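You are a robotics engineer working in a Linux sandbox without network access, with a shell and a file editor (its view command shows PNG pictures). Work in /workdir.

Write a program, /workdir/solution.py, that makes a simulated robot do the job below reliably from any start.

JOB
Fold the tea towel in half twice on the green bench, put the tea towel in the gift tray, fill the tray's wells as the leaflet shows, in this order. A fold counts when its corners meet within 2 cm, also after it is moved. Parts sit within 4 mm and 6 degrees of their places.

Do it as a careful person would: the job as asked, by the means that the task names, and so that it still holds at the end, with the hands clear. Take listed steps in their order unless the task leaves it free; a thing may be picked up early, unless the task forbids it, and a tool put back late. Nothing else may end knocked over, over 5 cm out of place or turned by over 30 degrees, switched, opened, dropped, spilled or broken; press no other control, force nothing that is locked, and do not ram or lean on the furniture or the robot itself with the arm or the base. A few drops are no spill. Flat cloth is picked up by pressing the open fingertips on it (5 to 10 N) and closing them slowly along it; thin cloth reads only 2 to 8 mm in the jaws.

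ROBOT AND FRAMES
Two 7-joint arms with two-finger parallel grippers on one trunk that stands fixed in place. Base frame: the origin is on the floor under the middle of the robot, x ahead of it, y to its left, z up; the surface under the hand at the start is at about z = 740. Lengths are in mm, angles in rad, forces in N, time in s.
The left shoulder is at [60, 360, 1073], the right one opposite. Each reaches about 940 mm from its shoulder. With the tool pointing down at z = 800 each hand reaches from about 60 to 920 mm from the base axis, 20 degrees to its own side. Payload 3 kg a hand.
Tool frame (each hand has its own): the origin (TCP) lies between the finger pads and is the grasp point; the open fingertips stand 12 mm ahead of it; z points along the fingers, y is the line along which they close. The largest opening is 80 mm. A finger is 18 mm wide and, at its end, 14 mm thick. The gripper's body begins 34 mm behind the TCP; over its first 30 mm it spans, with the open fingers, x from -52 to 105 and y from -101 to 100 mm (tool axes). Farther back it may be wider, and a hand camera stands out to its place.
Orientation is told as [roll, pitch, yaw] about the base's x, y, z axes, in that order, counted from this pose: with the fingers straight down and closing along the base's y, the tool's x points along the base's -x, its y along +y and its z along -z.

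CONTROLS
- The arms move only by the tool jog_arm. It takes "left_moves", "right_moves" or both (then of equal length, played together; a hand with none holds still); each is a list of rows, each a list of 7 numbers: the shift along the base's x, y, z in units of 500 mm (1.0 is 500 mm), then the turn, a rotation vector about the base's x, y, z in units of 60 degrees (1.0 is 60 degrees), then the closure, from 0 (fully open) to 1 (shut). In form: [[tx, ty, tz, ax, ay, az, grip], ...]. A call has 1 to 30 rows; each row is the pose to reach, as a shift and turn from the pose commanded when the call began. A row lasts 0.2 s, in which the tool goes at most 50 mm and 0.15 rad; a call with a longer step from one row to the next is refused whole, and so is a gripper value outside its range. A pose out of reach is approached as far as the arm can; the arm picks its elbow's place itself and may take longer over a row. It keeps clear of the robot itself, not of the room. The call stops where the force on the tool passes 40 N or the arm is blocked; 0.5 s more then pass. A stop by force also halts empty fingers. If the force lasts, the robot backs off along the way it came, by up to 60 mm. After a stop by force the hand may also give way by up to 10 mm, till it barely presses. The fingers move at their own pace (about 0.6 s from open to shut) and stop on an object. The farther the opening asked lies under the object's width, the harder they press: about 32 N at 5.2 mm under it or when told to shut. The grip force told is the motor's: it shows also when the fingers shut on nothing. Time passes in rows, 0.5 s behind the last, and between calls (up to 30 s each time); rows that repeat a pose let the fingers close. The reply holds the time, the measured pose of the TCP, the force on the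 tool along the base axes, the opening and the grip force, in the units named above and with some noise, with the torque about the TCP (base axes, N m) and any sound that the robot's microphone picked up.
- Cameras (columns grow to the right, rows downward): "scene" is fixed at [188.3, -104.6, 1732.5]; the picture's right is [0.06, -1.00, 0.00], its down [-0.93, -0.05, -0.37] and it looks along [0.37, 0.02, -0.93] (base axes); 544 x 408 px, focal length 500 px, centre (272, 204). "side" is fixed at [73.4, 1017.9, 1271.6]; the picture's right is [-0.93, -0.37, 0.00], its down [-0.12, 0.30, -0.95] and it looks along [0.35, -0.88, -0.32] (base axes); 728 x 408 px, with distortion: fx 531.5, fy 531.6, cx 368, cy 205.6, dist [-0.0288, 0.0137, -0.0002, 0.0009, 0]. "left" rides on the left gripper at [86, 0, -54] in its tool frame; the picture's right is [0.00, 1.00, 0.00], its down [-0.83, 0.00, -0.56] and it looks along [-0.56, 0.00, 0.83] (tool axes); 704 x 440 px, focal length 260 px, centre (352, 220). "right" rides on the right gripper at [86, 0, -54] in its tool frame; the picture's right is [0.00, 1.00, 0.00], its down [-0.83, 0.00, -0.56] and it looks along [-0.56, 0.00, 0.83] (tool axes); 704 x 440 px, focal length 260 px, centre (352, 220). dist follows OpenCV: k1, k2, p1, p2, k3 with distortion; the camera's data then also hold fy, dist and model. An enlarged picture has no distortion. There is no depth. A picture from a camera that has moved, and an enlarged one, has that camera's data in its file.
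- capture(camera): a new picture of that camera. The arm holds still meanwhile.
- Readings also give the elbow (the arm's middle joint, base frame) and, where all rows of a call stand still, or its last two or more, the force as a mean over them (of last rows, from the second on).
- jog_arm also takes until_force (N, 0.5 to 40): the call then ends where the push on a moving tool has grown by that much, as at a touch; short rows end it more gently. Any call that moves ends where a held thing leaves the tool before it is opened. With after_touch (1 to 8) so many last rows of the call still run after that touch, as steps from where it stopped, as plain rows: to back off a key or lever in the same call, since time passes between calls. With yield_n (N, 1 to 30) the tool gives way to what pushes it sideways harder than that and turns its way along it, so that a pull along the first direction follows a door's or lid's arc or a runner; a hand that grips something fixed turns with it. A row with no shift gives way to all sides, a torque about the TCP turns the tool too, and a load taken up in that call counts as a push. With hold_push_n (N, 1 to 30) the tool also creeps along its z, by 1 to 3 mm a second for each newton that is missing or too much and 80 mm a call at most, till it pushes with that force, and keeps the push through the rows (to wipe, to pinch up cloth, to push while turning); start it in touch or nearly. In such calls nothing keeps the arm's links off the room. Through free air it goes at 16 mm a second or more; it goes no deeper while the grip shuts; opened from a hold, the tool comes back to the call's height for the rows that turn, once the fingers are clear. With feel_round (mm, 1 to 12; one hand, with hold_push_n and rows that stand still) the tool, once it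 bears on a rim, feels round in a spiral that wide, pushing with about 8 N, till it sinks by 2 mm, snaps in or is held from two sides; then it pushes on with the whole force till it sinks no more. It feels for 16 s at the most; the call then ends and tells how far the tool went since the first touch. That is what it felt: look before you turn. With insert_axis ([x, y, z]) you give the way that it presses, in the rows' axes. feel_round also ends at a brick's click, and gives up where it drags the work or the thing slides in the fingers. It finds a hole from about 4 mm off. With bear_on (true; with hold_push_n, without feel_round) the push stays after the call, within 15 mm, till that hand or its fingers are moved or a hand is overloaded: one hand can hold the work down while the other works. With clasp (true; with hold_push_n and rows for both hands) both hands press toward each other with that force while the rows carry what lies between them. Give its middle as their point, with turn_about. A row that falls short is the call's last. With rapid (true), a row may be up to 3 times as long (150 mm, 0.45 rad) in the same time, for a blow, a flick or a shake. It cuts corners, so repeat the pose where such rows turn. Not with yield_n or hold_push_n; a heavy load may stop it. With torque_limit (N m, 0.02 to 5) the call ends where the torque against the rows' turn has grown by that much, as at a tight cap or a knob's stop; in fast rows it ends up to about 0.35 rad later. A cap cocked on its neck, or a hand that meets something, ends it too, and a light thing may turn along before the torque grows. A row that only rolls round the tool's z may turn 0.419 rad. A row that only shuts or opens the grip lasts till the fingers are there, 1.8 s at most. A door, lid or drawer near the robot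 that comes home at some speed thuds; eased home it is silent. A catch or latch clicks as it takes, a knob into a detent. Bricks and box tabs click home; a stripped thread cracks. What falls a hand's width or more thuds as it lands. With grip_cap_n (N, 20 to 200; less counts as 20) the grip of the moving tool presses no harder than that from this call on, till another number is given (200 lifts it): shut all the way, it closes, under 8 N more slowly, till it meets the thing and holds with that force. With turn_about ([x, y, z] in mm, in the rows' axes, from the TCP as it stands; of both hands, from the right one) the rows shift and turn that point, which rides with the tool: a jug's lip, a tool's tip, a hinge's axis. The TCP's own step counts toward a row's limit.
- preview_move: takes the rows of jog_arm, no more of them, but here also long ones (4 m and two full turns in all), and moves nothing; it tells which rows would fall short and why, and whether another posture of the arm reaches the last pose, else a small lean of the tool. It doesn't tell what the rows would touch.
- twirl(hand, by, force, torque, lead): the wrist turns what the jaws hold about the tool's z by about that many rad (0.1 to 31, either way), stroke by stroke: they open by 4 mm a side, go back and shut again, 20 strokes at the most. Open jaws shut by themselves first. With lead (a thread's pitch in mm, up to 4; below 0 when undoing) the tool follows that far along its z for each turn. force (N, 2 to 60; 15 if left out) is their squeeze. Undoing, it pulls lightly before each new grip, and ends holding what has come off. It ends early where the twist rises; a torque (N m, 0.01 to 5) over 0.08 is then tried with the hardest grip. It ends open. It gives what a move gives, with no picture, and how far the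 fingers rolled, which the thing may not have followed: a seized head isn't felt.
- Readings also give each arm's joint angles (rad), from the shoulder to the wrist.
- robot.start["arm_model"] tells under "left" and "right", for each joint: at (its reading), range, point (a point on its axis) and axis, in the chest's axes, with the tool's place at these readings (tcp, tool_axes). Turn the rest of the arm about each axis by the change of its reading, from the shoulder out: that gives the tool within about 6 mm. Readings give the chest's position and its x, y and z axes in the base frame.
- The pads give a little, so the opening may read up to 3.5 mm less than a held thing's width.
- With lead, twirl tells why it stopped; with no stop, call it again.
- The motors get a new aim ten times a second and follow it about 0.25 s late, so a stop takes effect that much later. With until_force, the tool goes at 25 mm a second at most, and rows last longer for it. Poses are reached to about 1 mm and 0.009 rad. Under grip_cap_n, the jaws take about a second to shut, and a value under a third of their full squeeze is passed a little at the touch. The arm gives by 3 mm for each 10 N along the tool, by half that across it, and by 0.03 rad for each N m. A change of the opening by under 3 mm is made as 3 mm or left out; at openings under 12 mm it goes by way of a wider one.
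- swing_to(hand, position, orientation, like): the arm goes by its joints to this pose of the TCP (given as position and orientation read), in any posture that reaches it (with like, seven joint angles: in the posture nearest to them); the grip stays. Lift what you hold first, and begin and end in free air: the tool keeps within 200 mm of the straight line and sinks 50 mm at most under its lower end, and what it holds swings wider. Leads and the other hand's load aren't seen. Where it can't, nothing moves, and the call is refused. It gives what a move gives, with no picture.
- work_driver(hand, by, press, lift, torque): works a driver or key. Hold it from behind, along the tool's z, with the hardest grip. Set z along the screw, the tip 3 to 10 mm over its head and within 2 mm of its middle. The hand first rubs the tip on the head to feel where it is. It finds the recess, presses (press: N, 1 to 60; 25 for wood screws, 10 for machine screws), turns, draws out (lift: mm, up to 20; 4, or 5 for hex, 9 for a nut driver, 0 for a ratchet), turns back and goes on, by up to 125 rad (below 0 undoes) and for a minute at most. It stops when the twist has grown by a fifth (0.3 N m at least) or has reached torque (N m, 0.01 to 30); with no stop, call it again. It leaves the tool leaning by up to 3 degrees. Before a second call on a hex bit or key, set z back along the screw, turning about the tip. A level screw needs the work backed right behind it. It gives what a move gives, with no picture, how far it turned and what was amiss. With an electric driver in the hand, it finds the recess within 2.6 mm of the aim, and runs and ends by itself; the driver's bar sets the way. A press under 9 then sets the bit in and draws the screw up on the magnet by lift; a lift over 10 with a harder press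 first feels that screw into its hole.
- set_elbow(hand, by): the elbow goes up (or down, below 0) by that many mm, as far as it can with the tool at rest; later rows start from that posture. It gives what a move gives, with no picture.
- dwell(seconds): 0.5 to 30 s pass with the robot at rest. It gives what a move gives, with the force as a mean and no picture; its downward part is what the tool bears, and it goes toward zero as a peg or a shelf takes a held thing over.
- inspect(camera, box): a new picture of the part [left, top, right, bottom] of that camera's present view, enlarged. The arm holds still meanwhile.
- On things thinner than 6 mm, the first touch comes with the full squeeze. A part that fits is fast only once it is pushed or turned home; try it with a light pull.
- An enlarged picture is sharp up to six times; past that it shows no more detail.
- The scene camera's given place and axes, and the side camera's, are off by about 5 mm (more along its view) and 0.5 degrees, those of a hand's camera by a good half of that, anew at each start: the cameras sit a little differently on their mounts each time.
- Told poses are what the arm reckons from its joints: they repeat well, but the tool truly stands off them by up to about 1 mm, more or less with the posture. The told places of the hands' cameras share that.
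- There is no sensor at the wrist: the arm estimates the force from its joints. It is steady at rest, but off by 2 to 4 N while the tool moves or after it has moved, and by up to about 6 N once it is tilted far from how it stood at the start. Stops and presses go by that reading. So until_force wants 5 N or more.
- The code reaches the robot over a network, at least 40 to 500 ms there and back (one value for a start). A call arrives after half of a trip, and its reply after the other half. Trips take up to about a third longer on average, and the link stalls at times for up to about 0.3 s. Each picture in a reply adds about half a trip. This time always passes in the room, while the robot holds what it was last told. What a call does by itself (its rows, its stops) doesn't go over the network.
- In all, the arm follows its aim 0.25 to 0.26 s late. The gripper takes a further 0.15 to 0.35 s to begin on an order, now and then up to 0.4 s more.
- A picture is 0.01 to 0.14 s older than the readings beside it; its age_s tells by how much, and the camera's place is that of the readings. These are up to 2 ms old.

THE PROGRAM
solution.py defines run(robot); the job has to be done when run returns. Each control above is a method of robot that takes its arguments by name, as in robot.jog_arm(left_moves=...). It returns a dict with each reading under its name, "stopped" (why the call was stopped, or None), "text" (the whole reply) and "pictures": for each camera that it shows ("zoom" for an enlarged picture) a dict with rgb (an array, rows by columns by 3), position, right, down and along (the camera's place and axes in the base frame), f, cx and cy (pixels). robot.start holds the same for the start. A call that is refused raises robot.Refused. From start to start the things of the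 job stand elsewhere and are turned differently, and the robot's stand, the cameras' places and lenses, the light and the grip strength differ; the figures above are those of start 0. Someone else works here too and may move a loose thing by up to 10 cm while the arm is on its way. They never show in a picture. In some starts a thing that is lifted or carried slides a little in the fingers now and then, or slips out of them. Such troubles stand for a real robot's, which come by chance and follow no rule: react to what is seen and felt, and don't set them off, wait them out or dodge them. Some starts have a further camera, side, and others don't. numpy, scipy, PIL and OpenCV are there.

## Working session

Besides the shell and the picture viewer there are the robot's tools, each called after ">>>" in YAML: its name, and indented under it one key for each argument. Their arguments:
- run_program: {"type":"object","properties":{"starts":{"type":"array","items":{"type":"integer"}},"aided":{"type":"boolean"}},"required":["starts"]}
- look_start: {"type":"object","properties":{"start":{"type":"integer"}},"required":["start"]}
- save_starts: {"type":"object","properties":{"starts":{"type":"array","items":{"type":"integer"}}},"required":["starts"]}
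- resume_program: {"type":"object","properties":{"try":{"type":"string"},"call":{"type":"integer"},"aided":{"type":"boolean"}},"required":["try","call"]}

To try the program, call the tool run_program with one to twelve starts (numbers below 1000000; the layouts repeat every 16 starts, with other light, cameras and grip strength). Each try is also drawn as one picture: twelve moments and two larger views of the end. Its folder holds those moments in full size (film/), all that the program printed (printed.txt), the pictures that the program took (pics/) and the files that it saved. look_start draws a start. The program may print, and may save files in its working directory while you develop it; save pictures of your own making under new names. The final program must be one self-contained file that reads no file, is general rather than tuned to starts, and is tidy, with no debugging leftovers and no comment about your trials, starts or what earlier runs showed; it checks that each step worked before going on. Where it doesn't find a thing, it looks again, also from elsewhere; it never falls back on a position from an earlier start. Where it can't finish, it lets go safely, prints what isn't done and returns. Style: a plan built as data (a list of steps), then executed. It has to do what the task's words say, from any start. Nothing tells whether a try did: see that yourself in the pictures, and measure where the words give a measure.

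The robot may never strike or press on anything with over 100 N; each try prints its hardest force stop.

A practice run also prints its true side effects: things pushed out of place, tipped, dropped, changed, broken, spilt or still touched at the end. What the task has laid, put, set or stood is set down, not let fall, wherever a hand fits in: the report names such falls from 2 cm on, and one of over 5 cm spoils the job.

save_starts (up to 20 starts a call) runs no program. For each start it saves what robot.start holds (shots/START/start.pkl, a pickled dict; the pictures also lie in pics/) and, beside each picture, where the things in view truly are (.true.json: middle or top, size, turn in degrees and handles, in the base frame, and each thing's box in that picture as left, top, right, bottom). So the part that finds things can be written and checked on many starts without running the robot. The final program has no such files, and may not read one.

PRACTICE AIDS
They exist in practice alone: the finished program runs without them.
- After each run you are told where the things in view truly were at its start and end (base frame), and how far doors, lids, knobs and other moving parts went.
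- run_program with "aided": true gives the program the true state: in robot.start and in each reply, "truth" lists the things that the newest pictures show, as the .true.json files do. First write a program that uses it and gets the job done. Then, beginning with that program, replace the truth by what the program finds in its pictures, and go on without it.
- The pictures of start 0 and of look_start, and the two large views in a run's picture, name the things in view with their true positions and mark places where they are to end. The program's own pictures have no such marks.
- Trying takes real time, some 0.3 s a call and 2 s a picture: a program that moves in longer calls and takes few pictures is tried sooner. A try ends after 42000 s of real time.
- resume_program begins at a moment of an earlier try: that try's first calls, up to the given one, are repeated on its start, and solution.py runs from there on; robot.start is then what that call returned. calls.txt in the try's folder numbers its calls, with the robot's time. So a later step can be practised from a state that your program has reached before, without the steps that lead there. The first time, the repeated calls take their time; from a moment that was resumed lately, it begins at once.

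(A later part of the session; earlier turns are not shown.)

```bash
cd /workdir && cat src/h_pack.py src/e_cell.py
```

```text
def grid(xs, ys, zs):
    return np.array(np.meshgrid(xs, ys, zs)).reshape(3, -1).T


class Errand(namedtuple('Errand', 'part pick way place')):
    """A part with the poses for taking, carrying and setting it down."""

    def is_low(self):
        """Whether the part, should it slip, meets the bench before it leaves the fingers."""
        return self.way[:, 2].max() < self.pick[2] + 18


class Packer:
    """Moves the parts with the right hand, low over the bench and clear of their neighbours."""

    HAND = 'right'
    BITE = 10.0         # how far under a part's top the TCP holds it
    PLAY = 22.0         # how much wider than the top the jaws come down
    # Points on the gripper's body, its plug, its camera and the wrist, in tool axes.
    BODY = np.vstack([grid([-19, 19], np.linspace(-101, 101, 13), [-34, -70, -105]),
                      grid([-35, -53], [-17, 17], [-45, -82]), grid([55, 75, 95, 110], [-15, 15], [-48, -80]),
                      [[*55 * heading(angle), -108] for angle in np.arange(12) * math.pi / 6]])
    # Points under the forearm, from the tool's axis towards the shoulder and aside.
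    FOREARM = grid([40, 90, 140, 190], [-45, 0, 45], [0]) @ [1, 1j, 0]

    def __init__(self, cell):
        self.cell, self.arms = cell, cell.arms
        self.errand, self.stood = None, {kind: [] for kind in LEAFLET}

    # -- looking

    def survey(self):
        """Looks down from one place after another until the tray and all parts are found."""
        cell = self.cell
        low, high = vec(cell.near + 4, cell.right_edge + 8), vec(cell.near + 700, cell.left_edge - 8)
        self.arms.opening[self.HAND] = 80.0
        cell.travel(left=cell.rest_pose('left'))
        pictures, relief = [], None
        for ahead, aside in [(130, 170), (130, 390), (340, 610), (340, 390), (340, 170), (130, 610), (30, 170),
                             (30, 70), (130, 800), (300, 800), (240, 500), (240, 280), (240, 60), (420, 280)]:
            xy = vec(cell.near + ahead, cell.right_edge + aside)
            view = airborne(self.HAND, xy, 1100, min(math.pi, easy_yaw(self.HAND, xy) + 2.35))
            view[4] = max(view[4], 0.4)
            if within_reach(self.HAND, view):
                cell.travel(right=view)
                pictures.append(cell.picture(self.HAND))
            if len(pictures) >= 5:
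                with contextlib.suppress(Trouble):
                    tray = Tray(pictures, low, high)
                    relief = Relief(pictures, low, high, tray, find_parts(pictures, low, high, tray, self.stood))
            if relief and len(relief.parts) == len(LEAFLET):
                break
        self.arms.untwist(self.HAND, most=0.25)
        if not relief:
            raise Trouble('the gift tray is nowhere to be seen')
        return relief

    def calibrate(self, tray):
        """Looks at the wells from four sides to learn how the camera sits on its mount."""
        cell = self.cell
        sightings = [[] for _ in tray.wells]
        for turn, height in (2.2, 380), (0.9, 260), (-0.9, 380), (-2.2, 260):
            yaw = easy_yaw(self.HAND, tray.strip) + turn
            cell.travel(right=cell.viewpoint(self.HAND, tray.strip, height, yaw, 0.4))
            picture = cell.picture(self.HAND)
            for mark, well, radius in zip(sightings, tray.wells, WELL_RADII):
                seen = find_circle(picture, well, WELL_RIM, radius, within=20)
                if seen is not None:
                    mark.append((picture, picture.pixels([*seen, WELL_RIM])))
        if sum(map(len, sightings)) < 11:
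            raise Trouble('the wells do not show from all sides')
        cell.mount[self.HAND] = find_mount([mark for mark in sightings if mark], WELL_RIM)

    def pinpoint(self, near, z, radius, yaw, floor, colour=None):
        """The middle of a circle, seen from close above it."""
        self.cell.travel(right=airborne(self.HAND, near, max(z + 90, floor), yaw))
        self.arms.untwist(self.HAND, most=0.35)
        middle = find_circle(self.cell.picture(self.HAND), near, z, radius, colour, 12 if colour else 20)
        if middle is None:
            raise Trouble('something is no longer where it was seen')
        return middle

    # -- room for the hand

    def holding(self, kind, xy, foot, yaw, tilt):
        """The pose that holds a part standing on this level; it leans about the jaws' own line."""
        return pose(xy, foot + kind.height - self.BITE, yaw, tilt * heading(yaw))

    def lowest(self, relief, heights, kind, xy, yaw, tilt, play):
        """How low the TCP can go, at these places and yaws, before the hand or the forearm meets something."""
        inner = kind.radius + play / 2
        fingers = np.vstack([grid([-9, 9], [inner, inner + 14], [12]), grid([-9, 9], [inner + 26], [-20])])
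        points = np.vstack([self.BODY, fingers, fingers * [1, -1, 1]]) @ tool_axes(pose((0, 0), 0, 0, (tilt, 0))).T
        turn, home = (np.exp(1j * angle)[..., None] for angle in (yaw, np.angle((SHOULDER[self.HAND] - xy) @ [1, 1j])))
        lean = math.sin(tilt) * turn

        def clearing(offsets, above):
            places = xy[..., None, :] + np.stack([offsets.real, offsets.imag], axis=-1)
            return (relief.view.at(heights, places) - above).max(axis=-1)

        return np.maximum(clearing(turn * (points @ [1, 1j, 0]), points[:, 2]),
                          clearing(home * self.FOREARM - 210 * lean, 210 * math.cos(tilt) + 88 * (lean / home).real - 60))

    def best_hold(self, relief, heights, kind, xy, foot, tilt, wish):
        """The pose with the most room around it, turned as little as may be from a wished yaw."""
        options, yaws = [], easy_yaw(self.HAND, xy) + np.linspace(-2.4, 2.4, 49)
        for yaw, lowest in zip(yaws, self.lowest(relief, heights, kind, xy, yaws, tilt, self.PLAY)):
            p = self.holding(kind, xy, foot, yaw, tilt)
            if within_reach(self.HAND, p) and within_reach(self.HAND, shifted(p, dz=50)):
                options.append((min(p[2] - lowest, 16) - 0.6 * abs(yaw - wish), p))
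        return max(options, key=lambda option: option[0], default=(-math.inf, None))

    def plan(self, relief, part, xy, foot):
        """The errand that brings a part to a place on this level, or None where there is no room."""
        heights, options = relief.without(part), []
        for tilt in 0, 0.2, -0.2, 0.3, 0.4, -0.4, 0.5, 0.6, -0.6, -0.75:
            room, place = self.best_hold(relief, heights, part.kind, xy, foot, tilt, 0.0)
            if place is not None:
                room_there, pick = self.best_hold(relief, heights, part.kind, part.xy, part.foot, tilt, place[3])
                if pick is not None and norm(part.xy - SHOULDER[self.HAND]) > REACH:
                    room, place = self.best_hold(relief, heights, part.kind, xy, foot, tilt, pick[3])
                options.append((min(room, room_there), min(room, room_there) - 3 * abs(tilt), pick, place))
        room, _, pick, place = max(options, key=lambda option: option[1], default=(0, 0, None, None))
        return Errand(part, pick, self.low_way(relief, part, pick, place), place) if room > 3 else None

    def plan_aside(self, relief, part):
        """An errand to the free strip to the right of the tray, a low one if there is any."""
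        cell, errands = self.cell, []
        room = ndimage.distance_transform_edt(relief.without(part) < BENCH + 5) * relief.view.step
        spots = grid(cell.near + np.arange(60, 480, 30), cell.right_edge + vec(75, 150), [0])[:, :2]
        spots = [xy for xy in spots if 330 < norm(xy - SHOULDER[self.HAND]) < 750 and relief.view.at(room, xy) > 50]
        for xy in spots[:5]:
            errands += filter(None, [self.plan(relief, part, xy, BENCH)])
            if errands and errands[-1].is_low():
                break
        return min(errands, key=lambda errand: errand.way[:, 2].max(), default=None)

    def low_way(self, relief, part, pick, place):
        """From above one pose to above the other: round things where there is room, else just over them."""
        view, heights, kind, tilt = relief.view, relief.without(part), part.kind, pick[4:] @ heading(pick[3])
        ground = view.highest(relief.without(part, 200), kind.girth + 8)

        def yaw_and_foot(xy):
            gone, left = (np.linalg.norm(xy - p[:2], axis=-1) for p in (pick, place))
            yaw = np.interp(gone / (gone + left + 0.01), [0.15, 0.6], [pick[3], place[3]])
            return yaw, np.maximum(np.maximum(view.at(ground, xy) + 13 * (view.at(ground, xy) > BENCH), BENCH + 7),
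                                   self.lowest(relief, heights, kind, xy, yaw, tilt, 0) + 6 + self.BITE - kind.height)

        yaws, feet = (cv2.resize(layer, heights.shape[::-1]) for layer in yaw_and_foot(view.xy[::2, ::2]))
        lifts, out = feet - BENCH, np.abs((view.xy - SHOULDER[self.HAND]) @ [1, 1j] - 170 * tilt * np.exp(1j * yaws))
        barred = np.pad(((out < 280) | (out > REACH + 25))[10:-10, 10:-10], 10, constant_values=True)
        track = view.easiest_track(view.highest(lifts, 6) + 0.1 * view.highest(lifts, 18) - 5 + 150 * barred,
                                   pick[:2], place[:2])
        way = np.array([self.holding(kind, xy, foot, yaw, tilt) for xy, yaw, foot in zip(track, *yaw_and_foot(track))])
        way[:, 2] = ndimage.maximum_filter1d(way[:, 2], 3)
        rises = np.diff(way[:, 2], prepend=pick[2], append=place[2])
        kept = (np.arange(len(way)) % 5 == 0) | (np.abs(rises[:-1]) > 3) | (np.abs(rises[1:]) > 3)
        return np.repeat(way, kept * (1 + (rises[:-1] > 15)), axis=0)

    # -- the hand on the parts

    def check_hold(self, kind):
        if abs(self.arms.width(self.HAND) - 2 * kind.radius) > 6:
            raise Trouble(f'the {kind.name} is not between the fingers')

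    def bring(self, relief, errand):
        """Takes a part and brings it to just above its place."""
        arms, kind, (part, pick, _, place) = self.arms, errand.part.kind, errand
        floor = max(p.foot + p.kind.height for p in relief.parts if norm(p.xy - part.xy) < 170) + 25
        arms.opening[self.HAND] = 2 * kind.radius + self.PLAY
        pick[:2] = self.pinpoint(part.xy, part.foot + kind.height, kind.radius, pick[3], floor, kind.colour)
        self.errand = errand._replace(way=self.low_way(relief, part, pick, place))
        arms.go(right=[at_height(pick, arms.aim[self.HAND][2]), shifted(pick, dz=self.BITE + 22)])
        if arms.move(step=5, options={'until_force': 10}, right=pick):
            raise Trouble(f'the hand met something at the {kind.name}')
        arms.set_jaws(0, self.HAND)
        self.check_hold(kind)
        arms.go(right=self.errand.way, rest=1)
        self.check_hold(kind)

    def lower(self, place):
        """Goes down until the part bears on something; tells how far above its place that is."""
        for force in 6, 10:
            self.arms.move(step=4, options={'until_force': force}, right=shifted(place, dz=-5))
            short = self.arms.measured(self.HAND)[2] - place[2]
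            if short < 3:
                break
        return short

    def release(self):
        arms = self.arms
        arms.set_jaws(2 * self.errand.part.kind.radius + self.PLAY, self.HAND)
        arms.move(step=30, right=shifted(arms.aim[self.HAND], dz=70))
        self.stood[self.errand.part.kind].append(arms.aim[self.HAND][:2])
        self.errand = None

    def put_back(self):
        """Stands a part that is still in the hand where it was taken, and lets go."""
        arms = self.arms
        if self.errand:
            part, pick, way, _ = self.errand
            if arms.holds(self.HAND) and arms.width(self.HAND) > 2 * part.kind.radius - 6:
                here = arms.aim[self.HAND]
                back = way[int(np.argmin([norm(p[:2] - here[:2]) for p in way]))::-1] + vec(0, 0, 12, 0, 0, 0)
                arms.move(right=[at_height(here, max(here[2], back[0][2])), *back])
                self.lower(pick)
            self.release()

    def set_aside(self, relief, parts, urgent):
        """Stands one of these parts aside: one with a low way, and of such an urgent one."""
        errands = []
        for part in sorted(parts, key=lambda part: (not urgent(part), part.xy[1])):
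            errands += filter(None, [self.plan_aside(relief, part)])
            if errands and errands[-1].is_low():
                break
        if not errands:
            raise Trouble('the hand has no room to stand a part aside')
        errand = errands[-1] if errands[-1].is_low() else errands[0]
        self.bring(relief, errand)
        if self.lower(errand.place) > 3:
            self.straighten()
        self.release()

    def straighten(self):
        """A part that has slid down onto the bench trails behind the hand: the hand goes back over its foot."""
        part, _, way, place = self.errand
        back = 0.15 * part.kind.height * unit(way[-3:, :2].mean(axis=0) - place[:2])
        self.arms.move(step=4, rest=1, right=shifted(self.arms.aim[self.HAND], *back))

    def seat(self, relief, errand, well):
        """Brings a part to its well and sets it in, feeling round for the way where it has met the rim."""
        arms, place = self.arms, errand.place
        place[:2] = self.pinpoint(relief.tray.wells[well], WELL_RIM, WELL_RADII[well], place[3], 940)
        self.bring(relief, errand)
        arms.move(right=shifted(place, dz=36))
        if self.lower(place) > 12:
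            arms.jog({self.HAND: [(arms.aim[self.HAND], 0)] * 5}, hold_push_n=8, feel_round=4, insert_axis=[0, 0, -1])
            if arms.measured(self.HAND)[2] > place[2] + 12:
                raise Trouble(f'the {errand.part.kind.name} does not go into its well')
        self.release()


# ---------------------------------------------------------------- the job

WORK_DEPTH = 428.0      # from the bench's near edge; the leaflet stands behind
OUTWARDS = {'left': vec(0, 1), 'right': vec(0, -1)}


class Cell:
    """The robot at its bench: what is known of the place, and how to look at it."""

    def __init__(self, robot):
        self.robot, self.arms = robot, Arms(robot)
        self.cast = {hand: None for hand in HANDS}
        self.mount = {hand: np.zeros(6) for hand in HANDS}
        self.near = self.left_edge = self.right_edge = None

    def picture(self, hand):
        data = self.robot.capture(camera=hand)['pictures'][hand]
        picture = Picture(data, self.arms.width(hand), self.cast[hand], self.mount[hand])
        self.cast[hand] = picture.cast
        return picture

    def rest_pose(self, hand):
        return pose((380, 660) if hand == 'left' else (420, -330), 1080)

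    def viewpoint(self, hand, xy, height, yaw=0.0, ahead=0.3):
        """A pose with the camera at this height over the bench and xy well in view."""
        at = np.asarray(xy) + (86 - ahead * height) * heading(yaw)
        return airborne(hand, at, BENCH + height - 54, yaw)

    def travel(self, opening=None, **targets):
        """Takes the hands up, over and down to their poses."""
        ways = {}
        for hand, target in targets.items():
            here = self.arms.aim[hand]
            z = max(min(here[2], 1000), min(target[2], 1000), BENCH + 100)
            ways[hand] = [raised(hand, here, max(z, here[2])), raised(hand, target, max(z, target[2])),
                          shifted(target, dz=12 * (target[2] < z)), target]
        self.arms.go(rest=1, opening=opening, **ways)

    def rest(self, *hands):
        """Takes empty hands out of the way; one that is hindered goes again after the other, at last by its joints."""
        hindered = list(hands)
        for hand in hands * 2:
            with contextlib.suppress(Trouble):
                if hand in hindered:
                    self.travel(opening=80, **{hand: self.rest_pose(hand)})
                    hindered.remove(hand)
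        for hand in hindered:
            self.arms.swing(hand, self.rest_pose(hand))
        self.arms.untwist(*hands)

    def survey(self):
        self.arms.go(left=pose((370, 450), 1150, 0, (-0.12, 0)),
                     right=pose((370, -170), 1150, 0, (-0.12, 0)), opening=80, rest=1)
        pictures = [self.picture(hand) for hand in HANDS]
        self.near, self.left_edge, self.right_edge = find_bench(pictures)
        return pictures
```

```bash
cd /workdir && cat src/d_cloth.py; cat pv.sh; cat ed.py; ls
```

```text
# ---------------------------------------------------------------- the towel's outline

LONG, SHORT = 450.0, 320.0      # the towel's sides
TWO_SHEETS = 1.65               # the least that a pleat reads in the jaws
FOUR_SHEETS = 3.25              # and a pleat of two layers
CHECK = 39.0                    # from stripe to stripe


class Outline:
    """The towel's silhouette on the bench."""

    def __init__(self, view):
        self.view, self.mask = view, np.pad(view.towel()[1:-1, 1:-1], 1)
        self.points = view.xy[self.mask]
        if len(self.points) * view.step ** 2 < 1200:
            raise Trouble('the towel is not in view')
        self.area = len(self.points) * view.step ** 2
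        self.depth = ndimage.distance_transform_edt(self.mask) * view.step
        self.middle = self.points.mean(axis=0)

    def thickest(self):
        score = self.depth[self.mask] - 0.3 * np.linalg.norm(self.points - self.middle, axis=1)
        return self.points[np.argmax(score)]

    def tip(self, outwards, around=None, within=90.0):
        """The sharp point that reaches farthest outwards, and the way into the cloth from it."""
        angle = 2 * math.pi * self.view.share(self.mask, 40)
        rim = self.mask & (self.depth < 1.5 * self.view.step)
        if around is not None:
            rim &= np.linalg.norm(self.view.xy - around, axis=-1) < within
        if rim.sum() < 10:
            raise Trouble('no corner of the towel is where it should lie')
        score = self.view.xy[rim] @ outwards - 70 * np.maximum(angle[rim], 1.2) - 25 * angle[rim]
        tip = self.view.xy[rim][np.argmax(score)]
        close = self.points[np.linalg.norm(self.points - tip, axis=1) < 70]
        return tip, unit(close.mean(axis=0) - tip)

    def fill(self, tip, radius=45.0):
        """The angle that the cloth takes up around a tip."""
        close = np.linalg.norm(self.points - tip, axis=1) < radius
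        return 2 * close.sum() * self.view.step ** 2 / radius ** 2

    def cross_section(self, spot, direction):
        """The middle and half the width of the cloth along a line through spot."""
        steps = np.arange(70.0)
        runs = [np.argmin(np.append(self.view.at(self.mask, spot + side * steps[:, None] * direction), False))
                for side in (1, -1)]
        return spot + direction * np.clip((runs[0] - runs[1]) / 2, -15, 15), sum(runs) / 2

    def edges(self, spot, direction, band=30.0):
        """The two places where a band through spot leaves the cloth, the one ahead last."""
        steps = np.arange(-LONG, LONG, 0.5)
        lines = spot + np.linspace(-band / 2, band / 2, 15)[:, None, None] * across(direction)
        inside = self.view.at(self.mask, lines + steps[:, None] * direction)
        if not inside.any(axis=1).all():
            raise Trouble('the towel does not lie as expected')
        return (spot + steps[inside.argmax(axis=1)].mean() * direction,
                spot + steps[::-1][inside[:, ::-1].argmax(axis=1)].mean() * direction)

    def stripes(self, spot, radius, angles):
        """The strength and the phase of the check's wave around a spot, in each of these directions."""
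        offsets = self.view.xy - spot
        weights = np.exp(-2 * (offsets ** 2).sum(axis=-1) / radius ** 2) * (self.depth > 4)
        close = weights > 0.02
        if close.sum() < 50:
            raise Trouble('the towel does not lie as expected')
        weights, blue = weights[close] / weights[close].sum(), self.view.blue[close]
        blue = blue - weights @ blue
        waves = np.exp(2j * math.pi / CHECK * offsets[close] @ [np.cos(angles), np.sin(angles)])
        return weights * blue @ waves / math.sqrt(weights @ blue ** 2)

    def weave(self, spot):
        """The direction of the stripes around a spot, up to a quarter turn."""
        angles = np.arange(90) * math.pi / 90
        return angles[np.argmax(np.abs(self.stripes(spot, 50, angles)).reshape(2, 45).sum(axis=0))]

    def box(self):
        """Middle, long axis (pointing left), length and width of the box around it."""
        middle, (a, b), degrees = cv2.minAreaRect(self.points.astype(np.float32))
        angle = math.radians(degrees) + (0 if a >= b else math.pi / 2)
        return vec(*middle), heading(nearest_turn(angle, math.pi / 2, math.pi)), max(a, b), min(a, b)

    def packet_axes(self):
        """Middle of the twice folded towel, the way along its fold to the far end and the way to its open side."""
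        middle, axis = self.box()[:2]
        along = axis * math.copysign(1, axis[0])
        return middle, along, across(along)

    def corner(self, outwards, around=None):
        """The middle of what reaches farthest outwards, be it sharp or blunt."""
        points = self.points if around is None else self.points[np.linalg.norm(self.points - around, axis=1) < 80]
        if len(points) < 50:
            raise Trouble('no corner of the towel is where it should lie')
        return points[points @ outwards > (points @ outwards).max() - 3].mean(axis=0)

    def bisectors(self):
        """Out through the near right, near left, far left and far right corner."""
        axis = self.box()[1]
        return [unit(a * axis + b * across(axis)) for a, b in ((-1, 1), (1, 1), (1, -1), (-1, -1))]

    def corners(self):
        return np.array([self.corner(outwards) for outwards in self.bisectors()])

    def bluntness(self, corner):
        """Below zero for a corner that lies open, above it for one that is turned up or under."""
        return self.fill(corner, 30) - 2.22

    def lies_flat(self, bluntness=0.0):
        """Whether it lies across the bench with its full sides and diagonals and with square corners."""
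        corners = self.corners()
        sides = np.linalg.norm(corners - np.roll(corners, -1, axis=0), axis=1)
        diagonals = np.linalg.norm(corners[:2] - corners[2:], axis=1)
        return (self.area > 0.99 * LONG * SHORT and abs(self.box()[1][0]) < 0.3
                and np.abs(sides - (LONG, SHORT, LONG, SHORT) - 5).max() < 14
                and diagonals.mean() > math.hypot(LONG, SHORT) - 6.5
                and max(map(self.bluntness, corners)) < bluntness)

    def lies_face_up(self):
        """The check sits off the middle of the flat towel, and the back shows it mirrored."""
        middle, axis = self.box()[:2]
        return np.angle(self.stripes(middle, LONG, angle_of(axis) + vec(0, math.pi / 2))).prod() < 0

    def is_neat_packet(self, slack):
        """Whether no layer sticks out at the open end and the top layer's stripes run on to the edges."""
        middle, along, out = self.packet_axes()
        angles = angle_of(along) + np.linspace(-0.1, 0.1, 9)
        lengthwise, crosswise = (np.abs(self.stripes(middle - 40 * along, 140, angles + turn)).max() + 0.012 * slack
                                 for turn in (0, math.pi / 2))
        return (math.dist(*self.edges(middle - 85 * along, out, 20)) < SHORT / 2 + 11 + slack
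                and math.dist(*self.edges(middle + 55 * out, along, 20)) < LONG / 2 + 7 + slack
                and lengthwise > 0.335 and crosswise > 0.315)

    def lies_folded(self):
        _, _, length, width = self.box()
        return 0.82 * length * width < self.area < 0.58 * LONG * SHORT and length < SHORT + 40

    def whole(self):
        """Whether the picture goes on all round the towel."""
        return (self.view.grow(self.mask, 6) & ~self.view.seen).sum() * self.view.step ** 2 < 300
#!/bin/bash
cd /workdir; ./mk.sh $1 >/dev/null; echo "$2" >> solution.py
def edit(p,*pairs):
    s=open(p).read()
    for a,b in pairs:
        if isinstance(a,tuple):
            i=s.index(a[0]); j=s.index(a[1],i) if a[1] else len(s); s=s[:i]+b+s[j:]
        else:
            assert s.count(a)==1,(p,a,s.count(a)); s=s.replace(a,b)
    open(p,'w').write(s)
__pycache__
ch.py
circ.py
cl.py
common.py
cv2_.py
cv_.py
cz.py
data
dev.py
e1.py
ed.py
exp
fk.py
fl.py
fo.sh
fs.sh
k2.py
kin.py
l2.py
l3.py
l4.py
lay.py
lf.py
lg.sh
lk.py
lk2.py
ll.py
ln.sh
ly.py
mk.sh
mock.py
ne.py
old
pc.py
pics
pk.py
pl.py
pv.sh
raw.py
rk.py
rs.sh
runs
sh.py
shots
show.sh
solution.py
sq.py
src
start0
sv.py
sv2.py
t1.py
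t2.py
tf.py
th.py
tp.py
tq.py
tq2.py
tv.py
tw.py
two.sh
uc.py
up.py
v
views.py
zm.py
```

```bash
cd /workdir && cat pk.py; cat pc.py; python pk.py 165; ls runs | sed 's/_start.*//' | sort -n | uniq | tail -12 | tr '\n' ' '; cat exp/w1.py; cat mk.sh
```

```text
"""packets of some runs: (name, picture, floor, true corners)"""
from dev import *
def packets(run):
    for d in sorted(glob.glob(f'/workdir/runs/{run}_start*')):
        r=d.split('/')[-1]; L=open(d+'/log.txt').read().split('\n'); cor=None; prev=''
        for i,l in enumerate(L[:-1]):
            if L[i+1].startswith('      ['): cor=np.array([m.split() for m in re.findall(r'\[([^\]]*)\]',L[i+1])],float)
            if 'packet>outline' in l:
                tray='put_in_tray>packet' in l and 'plough' in prev; prev=''
                if 'fold_again' in l or tray: yield f"{r.split('start')[1]}#{l.split()[0]}"+'t'*tray,P(pic_at(r,l.split()[0])),744 if tray else 740,cor
            if 'plough' in l and l[0].isdigit(): prev='plough'
def gap(c): return np.linalg.norm(c[:,None]-c[None],axis=-1).max()
def out(p,floor):
    m=p.on_level(p.centre+(0,45),floor); return Outline(TopView(p,m-230,m+230,floor+4,1.0))
if __name__=='__main__':
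    ims=[]
    for n,p,fl,c in packets(sys.argv[1]):
        if gap(c)>100 or len(sys.argv)>2 and not re.search(sys.argv[2],n): continue
        o=out(p,fl); m=o.box()[0]; v=TopView(p,m-(135,100),m+(135.5,100.5),step=1.0); im=np.clip(rgb_top(p,v,fl+4)*1.25,0,255).astype(np.uint8)
        for q in c: mark(im,v,q,(255,0,0),2)
        ims.append(up(im,f'{n} G{gap(c):.0f}')[:270,:200])
    ims+=[ims[0]*0]*(-len(ims)%7)
    cv2.imwrite('v/a.png',np.vstack([np.hstack(ims[i:i+7]) for i in range(0,len(ims),7)])[...,::-1])
from pk import *
def wave(o,spot,r,ax):
    off=o.view.xy-spot; w=np.exp(-2*(off**2).sum(-1)/r**2)*(o.depth>3); c=w>0.02
    b=o.view.blue[c]-np.average(o.view.blue[c],weights=w[c]); sd=np.sqrt(np.average(b**2,weights=w[c]))
    a=angle_of(ax)+np.linspace(-.1,.1,9); z=(w[c]*b)@np.exp(2j*math.pi/CHECK*off[c]@[np.cos(a),np.sin(a)])/w[c].sum()/sd
    z=z[np.argmax(abs(z))]; return abs(z),np.angle(z)*CHECK/2/math.pi
for run in sys.argv[1:]:
  for n,p,fl,c in packets(run):
    if gap(c)>100: continue
    o=out(p,fl); m,ax,L,W=o.box(); ax=ax*np.sign(ax[0]); ac=across(ax); ln=lambda p,d:round(norm(np.subtract(*o.edges(p,d,20))))
    side=o.edges(m-85*ax,ac,20)[1]; hem=o.edges(m+55*ac,ax,20)[0]; cor=side+ax*((hem-side)@ax); s=cor+50*ax-50*ac
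    (a1,p1),(a2,p2)=wave(o,s,60,ac),wave(o,s,60,ax); (a3,_),(a4,_)=wave(o,m-40*ax,140,ac),wave(o,m-40*ax,140,ax)
    q=c[np.argsort(c[:,2])]; f=lambda v:','.join(f'{x:.0f}' for x in v)
    print(f"{n:9} G{gap(c):2.0f} {L:.0f}x{W:.0f} w{ln(m-85*ax,ac)},{ln(m+85*ax,ac)} l{ln(m+55*ac,ax)},{ln(m-55*ac,ax)} a{a1:.2f},{a2:.2f} A{a3:.2f},{a4:.2f} ph{p1:.0f},{p2:.0f} | y{f((q[:,:2]-cor)@ac)} x{f((q[:,:2]-cor)@ax)} z{q[-1,2]-q[0,2]:.0f}")
154 155 156 157 158 159 160 161 162 163 164 165 real_run=run
def run(robot):
    robot,S,true=spied(robot,PAR.get('cap',1300))
    hook(Towel,'rake',after=lambda r,t,h,*a:print(' rake',[t.arms.width(h) for h in HANDS],round(t.cell.near)))
    hook(Towel,'corner_height',after=lambda r,*a:print(f' >height {r:.1f}'))
    def layers(tag):
        q=robot.cor[S['order']]; d=(q-q[0])[:,:2]; f=lambda v:','.join(f'{x:.0f}' for x in v); print(f" >{tag} y{f(d[1:,1])} x{f(d[1:,0])} z{f(q[:,2]-740)} {gap(robot)[:6]}")
    def first(*a): q=robot.cor; i=np.argsort(q[:,1]); R,L=sorted(i[:2],key=lambda k:-q[k,2]),sorted(i[2:],key=lambda k:q[k,2]); S['order']=L+R
    hook(Folder,'fold_again',before=first,after=lambda *a:layers('fold'))
    hook(Folder,'stroke_down',before=lambda *a:layers('laid'))
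    hook(Folder,'plough',after=lambda r,f,*a:layers(f"plough {f.arms.width('left')} {f.arms.width('right')}"))
    hook(Folder,'put_in_tray',after=lambda *a:layers('tray'))
    hook(Arms,'can_follow',after=lambda r,*a:r or print(' cannot'))
    def vary(*a):
        if PAR.get('vary'): g=np.random.default_rng(robot.n); v={k:x[g.integers(len(x))] for k,x in PAR['vary'].items()}; [setattr(Folder,k,x) for k,x in v.items()]; print(' rake',list(map(int,np.hstack(list(v.values())))))
    hook(Folder,'fold_once',before=vary)
    def again(r,j):
        if robot.t<PAR.get('again',0): raise Trouble('again')
    act=PLAN[6].action
    PLAN[6]=PLAN[6]._replace(action=lambda j:again(act(j),j))
    try: real_run(robot)
    except Enough: print('enough')
    except Exception: print('CRASH',traceback.format_exc()[-600:])
#!/bin/bash
cd /workdir; cat src/[a-y]_*.py exp/dbg.py exp/common.py exp/zig.py exp/$1.py > solution.py; python -m pyflakes solution.py 2>/dev/null || python -m py_compile solution.py; date
```

```bash
cd /workdir && python pc.py 165 164 163 162 161 | cut -c1-150; for d in runs/165_start*; do echo $d; grep -E "^ >(height|fold|tray)|Could" $d/printed.txt | cut -c1-100; done
```

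```text
152#248   G15 242x172 w166,170 l233,235 a0.38,0.38 A0.35,0.37 ph-7,-14 | y-11,-10,-6,-10 x13,13,-0,5 z6
153#255   G15 235x162 w161,158 l228,228 a0.38,0.38 A0.36,0.37 ph-6,-17 | y-2,-3,-3,-8 x12,13,1,4 z10
154#296   G16 242x169 w168,165 l228,237 a0.38,0.39 A0.34,0.38 ph-12,-15 | y-18,-16,-18,-11 x8,9,5,3 z13
154#335t  G16 235x172 w164,159 l232,222 a0.37,0.37 A0.31,0.35 ph-9,-11 | y-15,-16,-16,-19 x8,8,5,5 z15
156#508   G14 240x167 w166,160 l226,232 a0.36,0.37 A0.34,0.36 ph-11,-17 | y-6,-4,-4,-11 x5,7,-1,-2 z10
156#542t  G11 234x161 w152,150 l232,225 a0.36,0.38 A0.33,0.37 ph-3,-14 | y-5,-4,-8,-10 x6,6,2,-2 z6
158#354   G11 238x167 w166,166 l229,232 a0.39,0.38 A0.36,0.37 ph-9,-13 | y-12,-11,-4,-10 x7,9,0,8 z7
158#392t  G 6 232x172 w160,165 l228,226 a0.38,0.37 A0.36,0.36 ph-8,-10 | y-14,-12,-10,-15 x6,3,4,5 z6
159#511   G20 243x175 w171,169 l228,238 a0.37,0.37 A0.35,0.36 ph-11,-13 | y-20,-23,-17,-11 x2,-0,7,5 z17
161#232   G12 243x168 w167,162 l229,237 a0.38,0.37 A0.36,0.35 ph2,12 | y-8,-9,-3,-13 x7,7,4,1 z6
161#270t  G12 239x173 w164,158 l236,220 a0.35,0.34 A0.31,0.33 ph3,15 | y-14,-11,-12,-20 x6,7,5,0 z7
162#295   G17 245x176 w172,175 l235,237 a0.36,0.37 A0.34,0.35 ph-1,15 | y-14,-15,-8,-18 x11,8,-2,2 z12
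162#332t  G20 247x178 w171,164 l244,228 a0.32,0.33 A0.33,0.34 ph-3,17 | y-14,-10,-26,-13 x16,13,1,3 z10
163#280   G11 242x174 w170,168 l232,234 a0.38,0.38 A0.36,0.37 ph1,13 | y-7,-7,-4,-13 x8,8,4,4 z9
163#318t  G16 240x164 w160,162 l239,228 a0.35,0.35 A0.35,0.35 ph-3,16 | y-9,-8,-8,-20 x11,10,7,4 z10
167#295   G22 234x169 w166,162 l228,232 a0.38,0.38 A0.38,0.38 ph-11,-14 | y-2,-3,-3,-16 x5,5,5,4 z17
167#335t  G23 241x168 w141,164 l231,238 a0.30,0.37 A0.28,0.36 ph-10,-11 | y-5,-5,-8,-21 x5,4,9,5 z17
132#216   G16 238x178 w177,168 l228,236 a0.35,0.36 A0.34,0.35 ph-13,-11 | y-17,-14,-12,-20 x2,3,7,10 z13
132#257t  G17 241x175 w169,165 l239,224 a0.26,0.33 A0.30,0.32 ph-17,-6 | y-19,-19,-12,-29 x2,1,13,14 z6
133#224   G54 235x189 w186,169 l220,230 a0.22,0.39 A0.22,0.37 ph8,-18 | y-40,-55,-38,-3 x-2,-7,-1,5 z10
133#265t  G53 238x181 w178,168 l224,222 a0.19,0.38 A0.27,0.36 ph14,-17 | y-57,-59,-41,-9 x-6,-9,-3,4 z12
138#236   G10 241x167 w165,165 l228,235 a0.38,0.38 A0.34,0.37 ph-8,-13 | y-11,-10,-5,-8 x2,1,-1,3 z10
138#278t  G11 232x167 w162,158 l228,221 a0.37,0.38 A0.36,0.37 ph-6,-12 | y-16,-13,-9,-13 x-2,-2,-1,1 z10
142#253   G45 235x174 w171,171 l222,230 a0.19,0.36 A0.14,0.34 ph-9,-17 | y-10,-14,-11,-51 x0,-1,8,13 z14
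142#293t  G68 238x173 w172,169 l218,221 a0.26,0.31 A0.15,0.28 ph-0,15 | y-72,-38,-41,-5 x-7,-8,-10,3 z5
144#252   G17 239x172 w169,169 l231,235 a0.38,0.36 A0.35,0.35 ph-10,-7 | y-13,-14,-3,-10 x3,5,10,17 z9
144#286t  G17 241x169 w160,161 l238,222 a0.30,0.33 A0.26,0.32 ph-14,-4 | y-12,-10,-17,-6 x3,3,16,16 z8
127#429   G16 242x169 w168,165 l226,237 a0.37,0.36 A0.33,0.34 ph-11,-10 | y-8,-11,3,-7 x4,-0,6,10 z7
127#471t  G25 247x172 w162,167 l244,220 a0.30,0.30 A0.32,0.32 ph-14,1 | y-15,-15,-15,1 x7,1,21,19 z6
128#236   G26 244x179 w175,172 l228,235 a0.35,0.38 A0.34,0.36 ph-14,-14 | y-23,-18,-26,-4 x3,5,1,10 z11
128#435   G21 239x174 w173,168 l232,236 a0.37,0.39 A0.36,0.37 ph1,19 | y-5,-4,-5,-13 x2,3,8,13 z16
130#498   G19 242x169 w166,166 l234,239 a0.36,0.36 A0.36,0.35 ph-4,-6 | y-7,-3,-6,-12 x3,4,19,14 z14
131#471   G16 232x170 w166,163 l224,228 a0.37,0.38 A0.35,0.37 ph-11,-14 | y-7,-10,-13,-4 x6,5,6,7 z16
131#511t  G22 234x171 w153,168 l231,218 a0.31,0.35 A0.25,0.33 ph-16,-8 | y-11,-12,-20,-10 x3,3,11,15 z18
132#602   G16 238x176 w175,169 l232,235 a0.38,0.38 A0.37,0.37 ph0,15 | y-17,-13,-19,-22 x7,7,6,6 z15
133#225   G34 234x169 w167,162 l220,230 a0.35,0.35 A0.33,0.34 ph-0,1 | y-24,-26,-18,-2 x0,0,-2,24 z9
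133#276t  G16 231x165 w157,148 l229,213 a0.31,0.30 A0.25,0.29 ph-5,-3 | y-14,-11,-6,-15 x1,0,4,14 z8
135#256   G17 243x174 w172,161 l227,239 a0.36,0.38 A0.35,0.36 ph-14,-13 | y-14,-16,-18,-10 x-0,1,5,8 z15
135#297t  G19 237x164 w163,157 l232,229 a0.34,0.37 A0.35,0.37 ph-16,-12 | y-15,-13,-23,-15 x2,4,4,10 z17
135#557   G11 238x174 w171,170 l228,235 a0.38,0.40 A0.37,0.38 ph4,15 | y-11,-9,-8,-14 x3,2,4,6 z10
135#600t  G12 238x173 w161,160 l236,229 a0.35,0.36 A0.32,0.35 ph-2,19 | y-14,-11,-21,-10 x3,2,7,10 z10
137#421   G22 238x176 w172,163 l228,235 a0.34,0.35 A0.34,0.36 ph-4,15 | y-12,-10,-24,-18 x2,3,5,7 z20
137#462t  G24 243x173 w155,167 l238,224 a0.31,0.35 A0.28,0.34 ph-6,-16 | y-20,-15,-27,-21 x1,2,8,12 z21
138#274   G16 233x170 w167,166 l224,230 a0.38,0.37 A0.37,0.36 ph-8,-9 | y-5,-3,-4,-6 x-4,-3,-2,8 z11
138#321t  G15 232x168 w157,166 l230,223 a0.36,0.35 A0.34,0.34 ph-12,-7 | y-9,-9,-5,-13 x-3,-3,8,8 z10
139#250   G16 236x173 w171,171 l228,233 a0.36,0.37 A0.35,0.36 ph-13,-14 | y-2,-3,-5,-13 x3,2,1,2 z11
139#291t  G10 244x170 w144,155 l223,238 a0.23,0.35 A0.24,0.33 ph-6,-18 | y-14,-22,-14,-12 x-7,-8,-9,-5 z6
140#254   G15 241x171 w165,170 l228,234 a0.39,0.39 A0.35,0.38 ph6,13 | y-18,-15,-9,-11 x9,8,3,6 z11
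142#302   G22 236x170 w167,163 l223,231 a0.24,0.28 A0.27,0.33 ph-15,-12 | y-6,1,-18,0 x5,6,16,5 z5
142#478   G18 233x177 w173,166 l228,231 a0.36,0.39 A0.36,0.38 ph-3,18 | y-8,-9,-19,-8 x1,-1,8,4 z17
142#596   G14 240x169 w163,167 l226,236 a0.37,0.38 A0.36,0.37 ph-4,-12 | y-8,-5,-5,-7 x1,2,3,4 z14
142#640t  G17 236x158 w155,158 l229,230 a0.36,0.37 A0.36,0.37 ph-4,-10 | y-9,-7,-11,-8 x2,3,5,3 z17
115#321   G19 237x178 w176,170 l230,233 a0.33,0.37 A0.31,0.37 ph-14,19 | y-18,-21,-30,-13 x4,2,10,11 z14
115#363t  G18 239x178 w172,165 l236,230 a0.32,0.34 A0.32,0.34 ph-10,-19 | y-16,-19,-31,-19 x4,2,8,12 z16
117#228   G20 228x168 w165,165 l219,225 a0.31,0.33 A0.31,0.34 ph-16,-18 | y1,-3,1,-17 x1,4,-2,0 z9
117#278t  G17 226x163 w152,157 l224,223 a0.28,0.35 A0.26,0.34 ph-11,-14 | y-7,-8,-22,-9 x1,3,-0,-0 z12
117#442   G15 230x166 w164,164 l225,228 a0.39,0.38 A0.37,0.37 ph-7,-13 | y2,4,-2,-6 x7,7,1,4 z13
117#484t  G16 228x168 w149,163 l226,221 a0.34,0.35 A0.30,0.34 ph-9,-11 | y-2,-3,-8,-13 x0,-2,2,5 z12
118#315   G25 240x177 w177,167 l233,237 a0.27,0.35 A0.30,0.36 ph16,-16 | y-29,-19,-28,-8 x-9,3,4,2 z7
118#363t  G30 251x178 w160,174 l244,233 a0.27,0.30 A0.32,0.33 ph17,-9 | y-25,-10,-26,-5 x-7,3,11,15 z6
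119#264   G36 242x186 w181,175 l225,236 a0.24,0.38 A0.24,0.35 ph13,-14 | y-31,-36,-37,-2 x-2,-2,0,8 z11
119#306t  G40 245x175 w169,167 l231,225 a0.22,0.38 A0.22,0.37 ph9,-18 | y-34,-36,-3,-41 x-1,-2,9,-5 z11
120#313   G31 242x179 w179,164 l229,236 a0.31,0.39 A0.30,0.37 ph18,-11 | y-14,-18,-15,-41 x7,6,16,10 z15
120#361t  G26 245x177 w164,150 l242,221 a0.31,0.28 A0.30,0.30 ph-9,2 | y-16,-19,-30,-18 x7,5,23,17 z14
121#259   G16 238x167 w165,163 l226,233 a0.37,0.38 A0.37,0.37 ph-10,-15 | y-6,-3,-9,-15 x2,3,3,1 z11
121#300t  G13 235x167 w143,166 l217,220 a0.26,0.35 A0.16,0.33 ph1,17 | y-20,-17,-13,-14 x-18,-18,-8,-11 z10
122#250   G20 241x176 w173,171 l234,237 a0.31,0.29 A0.31,0.31 ph-7,-5 | y-18,-19,-12,-29 x3,3,7,16 z10
122#293t  G27 246x179 w173,163 l244,228 a0.25,0.23 A0.27,0.28 ph-14,9 | y-19,-19,-33,-12 x4,4,24,14 z10
122#451   G25 238x174 w172,164 l222,232 a0.30,0.38 A0.28,0.37 ph-13,-15 | y-10,-32,-20,-18 x3,7,5,10 z18
122#493t  G28 245x175 w168,166 l237,225 a0.29,0.34 A0.30,0.33 ph-11,-8 | y-9,-33,-19,-14 x3,9,6,12 z18
123#253   G18 232x171 w169,169 l226,229 a0.34,0.37 A0.34,0.37 ph-16,-15 | y-7,-10,-22,-8 x5,7,1,2 z9
123#294t  G19 230x171 w159,166 l229,220 a0.28,0.36 A0.29,0.34 ph-19,-13 | y-12,-13,-27,-10 x-1,0,2,4 z12
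124#325   G21 233x163 w162,160 l222,231 a0.39,0.40 A0.37,0.39 ph-6,13 | y1,1,-2,-10 x2,1,4,4 z18
124#585   G67 236x171 w168,160 l225,233 a0.37,0.26 A0.34,0.28 ph-1,-12 | y-5,-1,-9,-65 x1,1,14,16 z10
125#396   G18 236x169 w162,167 l225,232 a0.35,0.39 A0.33,0.37 ph-1,-13 | y-6,-3,-10,-20 x0,8,0,9 z7
125#432t  G32 230x170 w161,158 l225,224 a0.32,0.36 A0.32,0.36 ph-10,-13 | y-9,-29,-23,-40 x2,1,3,3 z8
126#254   G17 233x171 w169,167 l224,230 a0.37,0.36 A0.35,0.36 ph-12,-9 | y-10,-9,-5,-16 x1,3,6,14 z11
126#295t  G16 236x169 w163,155 l234,226 a0.33,0.32 A0.33,0.34 ph-13,-5 | y-16,-13,-19,-8 x3,3,17,12 z10
126#476   G23 235x173 w172,167 l230,233 a0.33,0.38 A0.34,0.37 ph-10,-15 | y-11,-17,-29,-14 x11,7,3,7 z17
126#518t  G26 236x175 w165,139 l230,218 a0.32,0.34 A0.29,0.32 ph-7,-12 | y-5,-9,-29,-19 x8,5,5,6 z20
runs/165_start152
runs/165_start153
runs/165_start154
runs/165_start156
runs/165_start157
runs/165_start158
runs/165_start159
runs/165_start161
runs/165_start162
runs/165_start163
runs/165_start164
runs/165_start167Traceback (most recent call last):
  File "/workdir/pc.py", line 8, in <module>
    for n,p,fl,c in packets(run):
                    ~~~~~~~^^^^^
  File "/workdir/pk.py", line 5, in packets
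    r=d.split('/')[-1]; L=open(d+'/log.txt').read().split('\n'); cor=None; prev=''
                          ~~~~^^^^^^^^^^^^^^
FileNotFoundError: [Errno 2] No such file or directory: '/workdir/runs/161_start109/log.txt'
```

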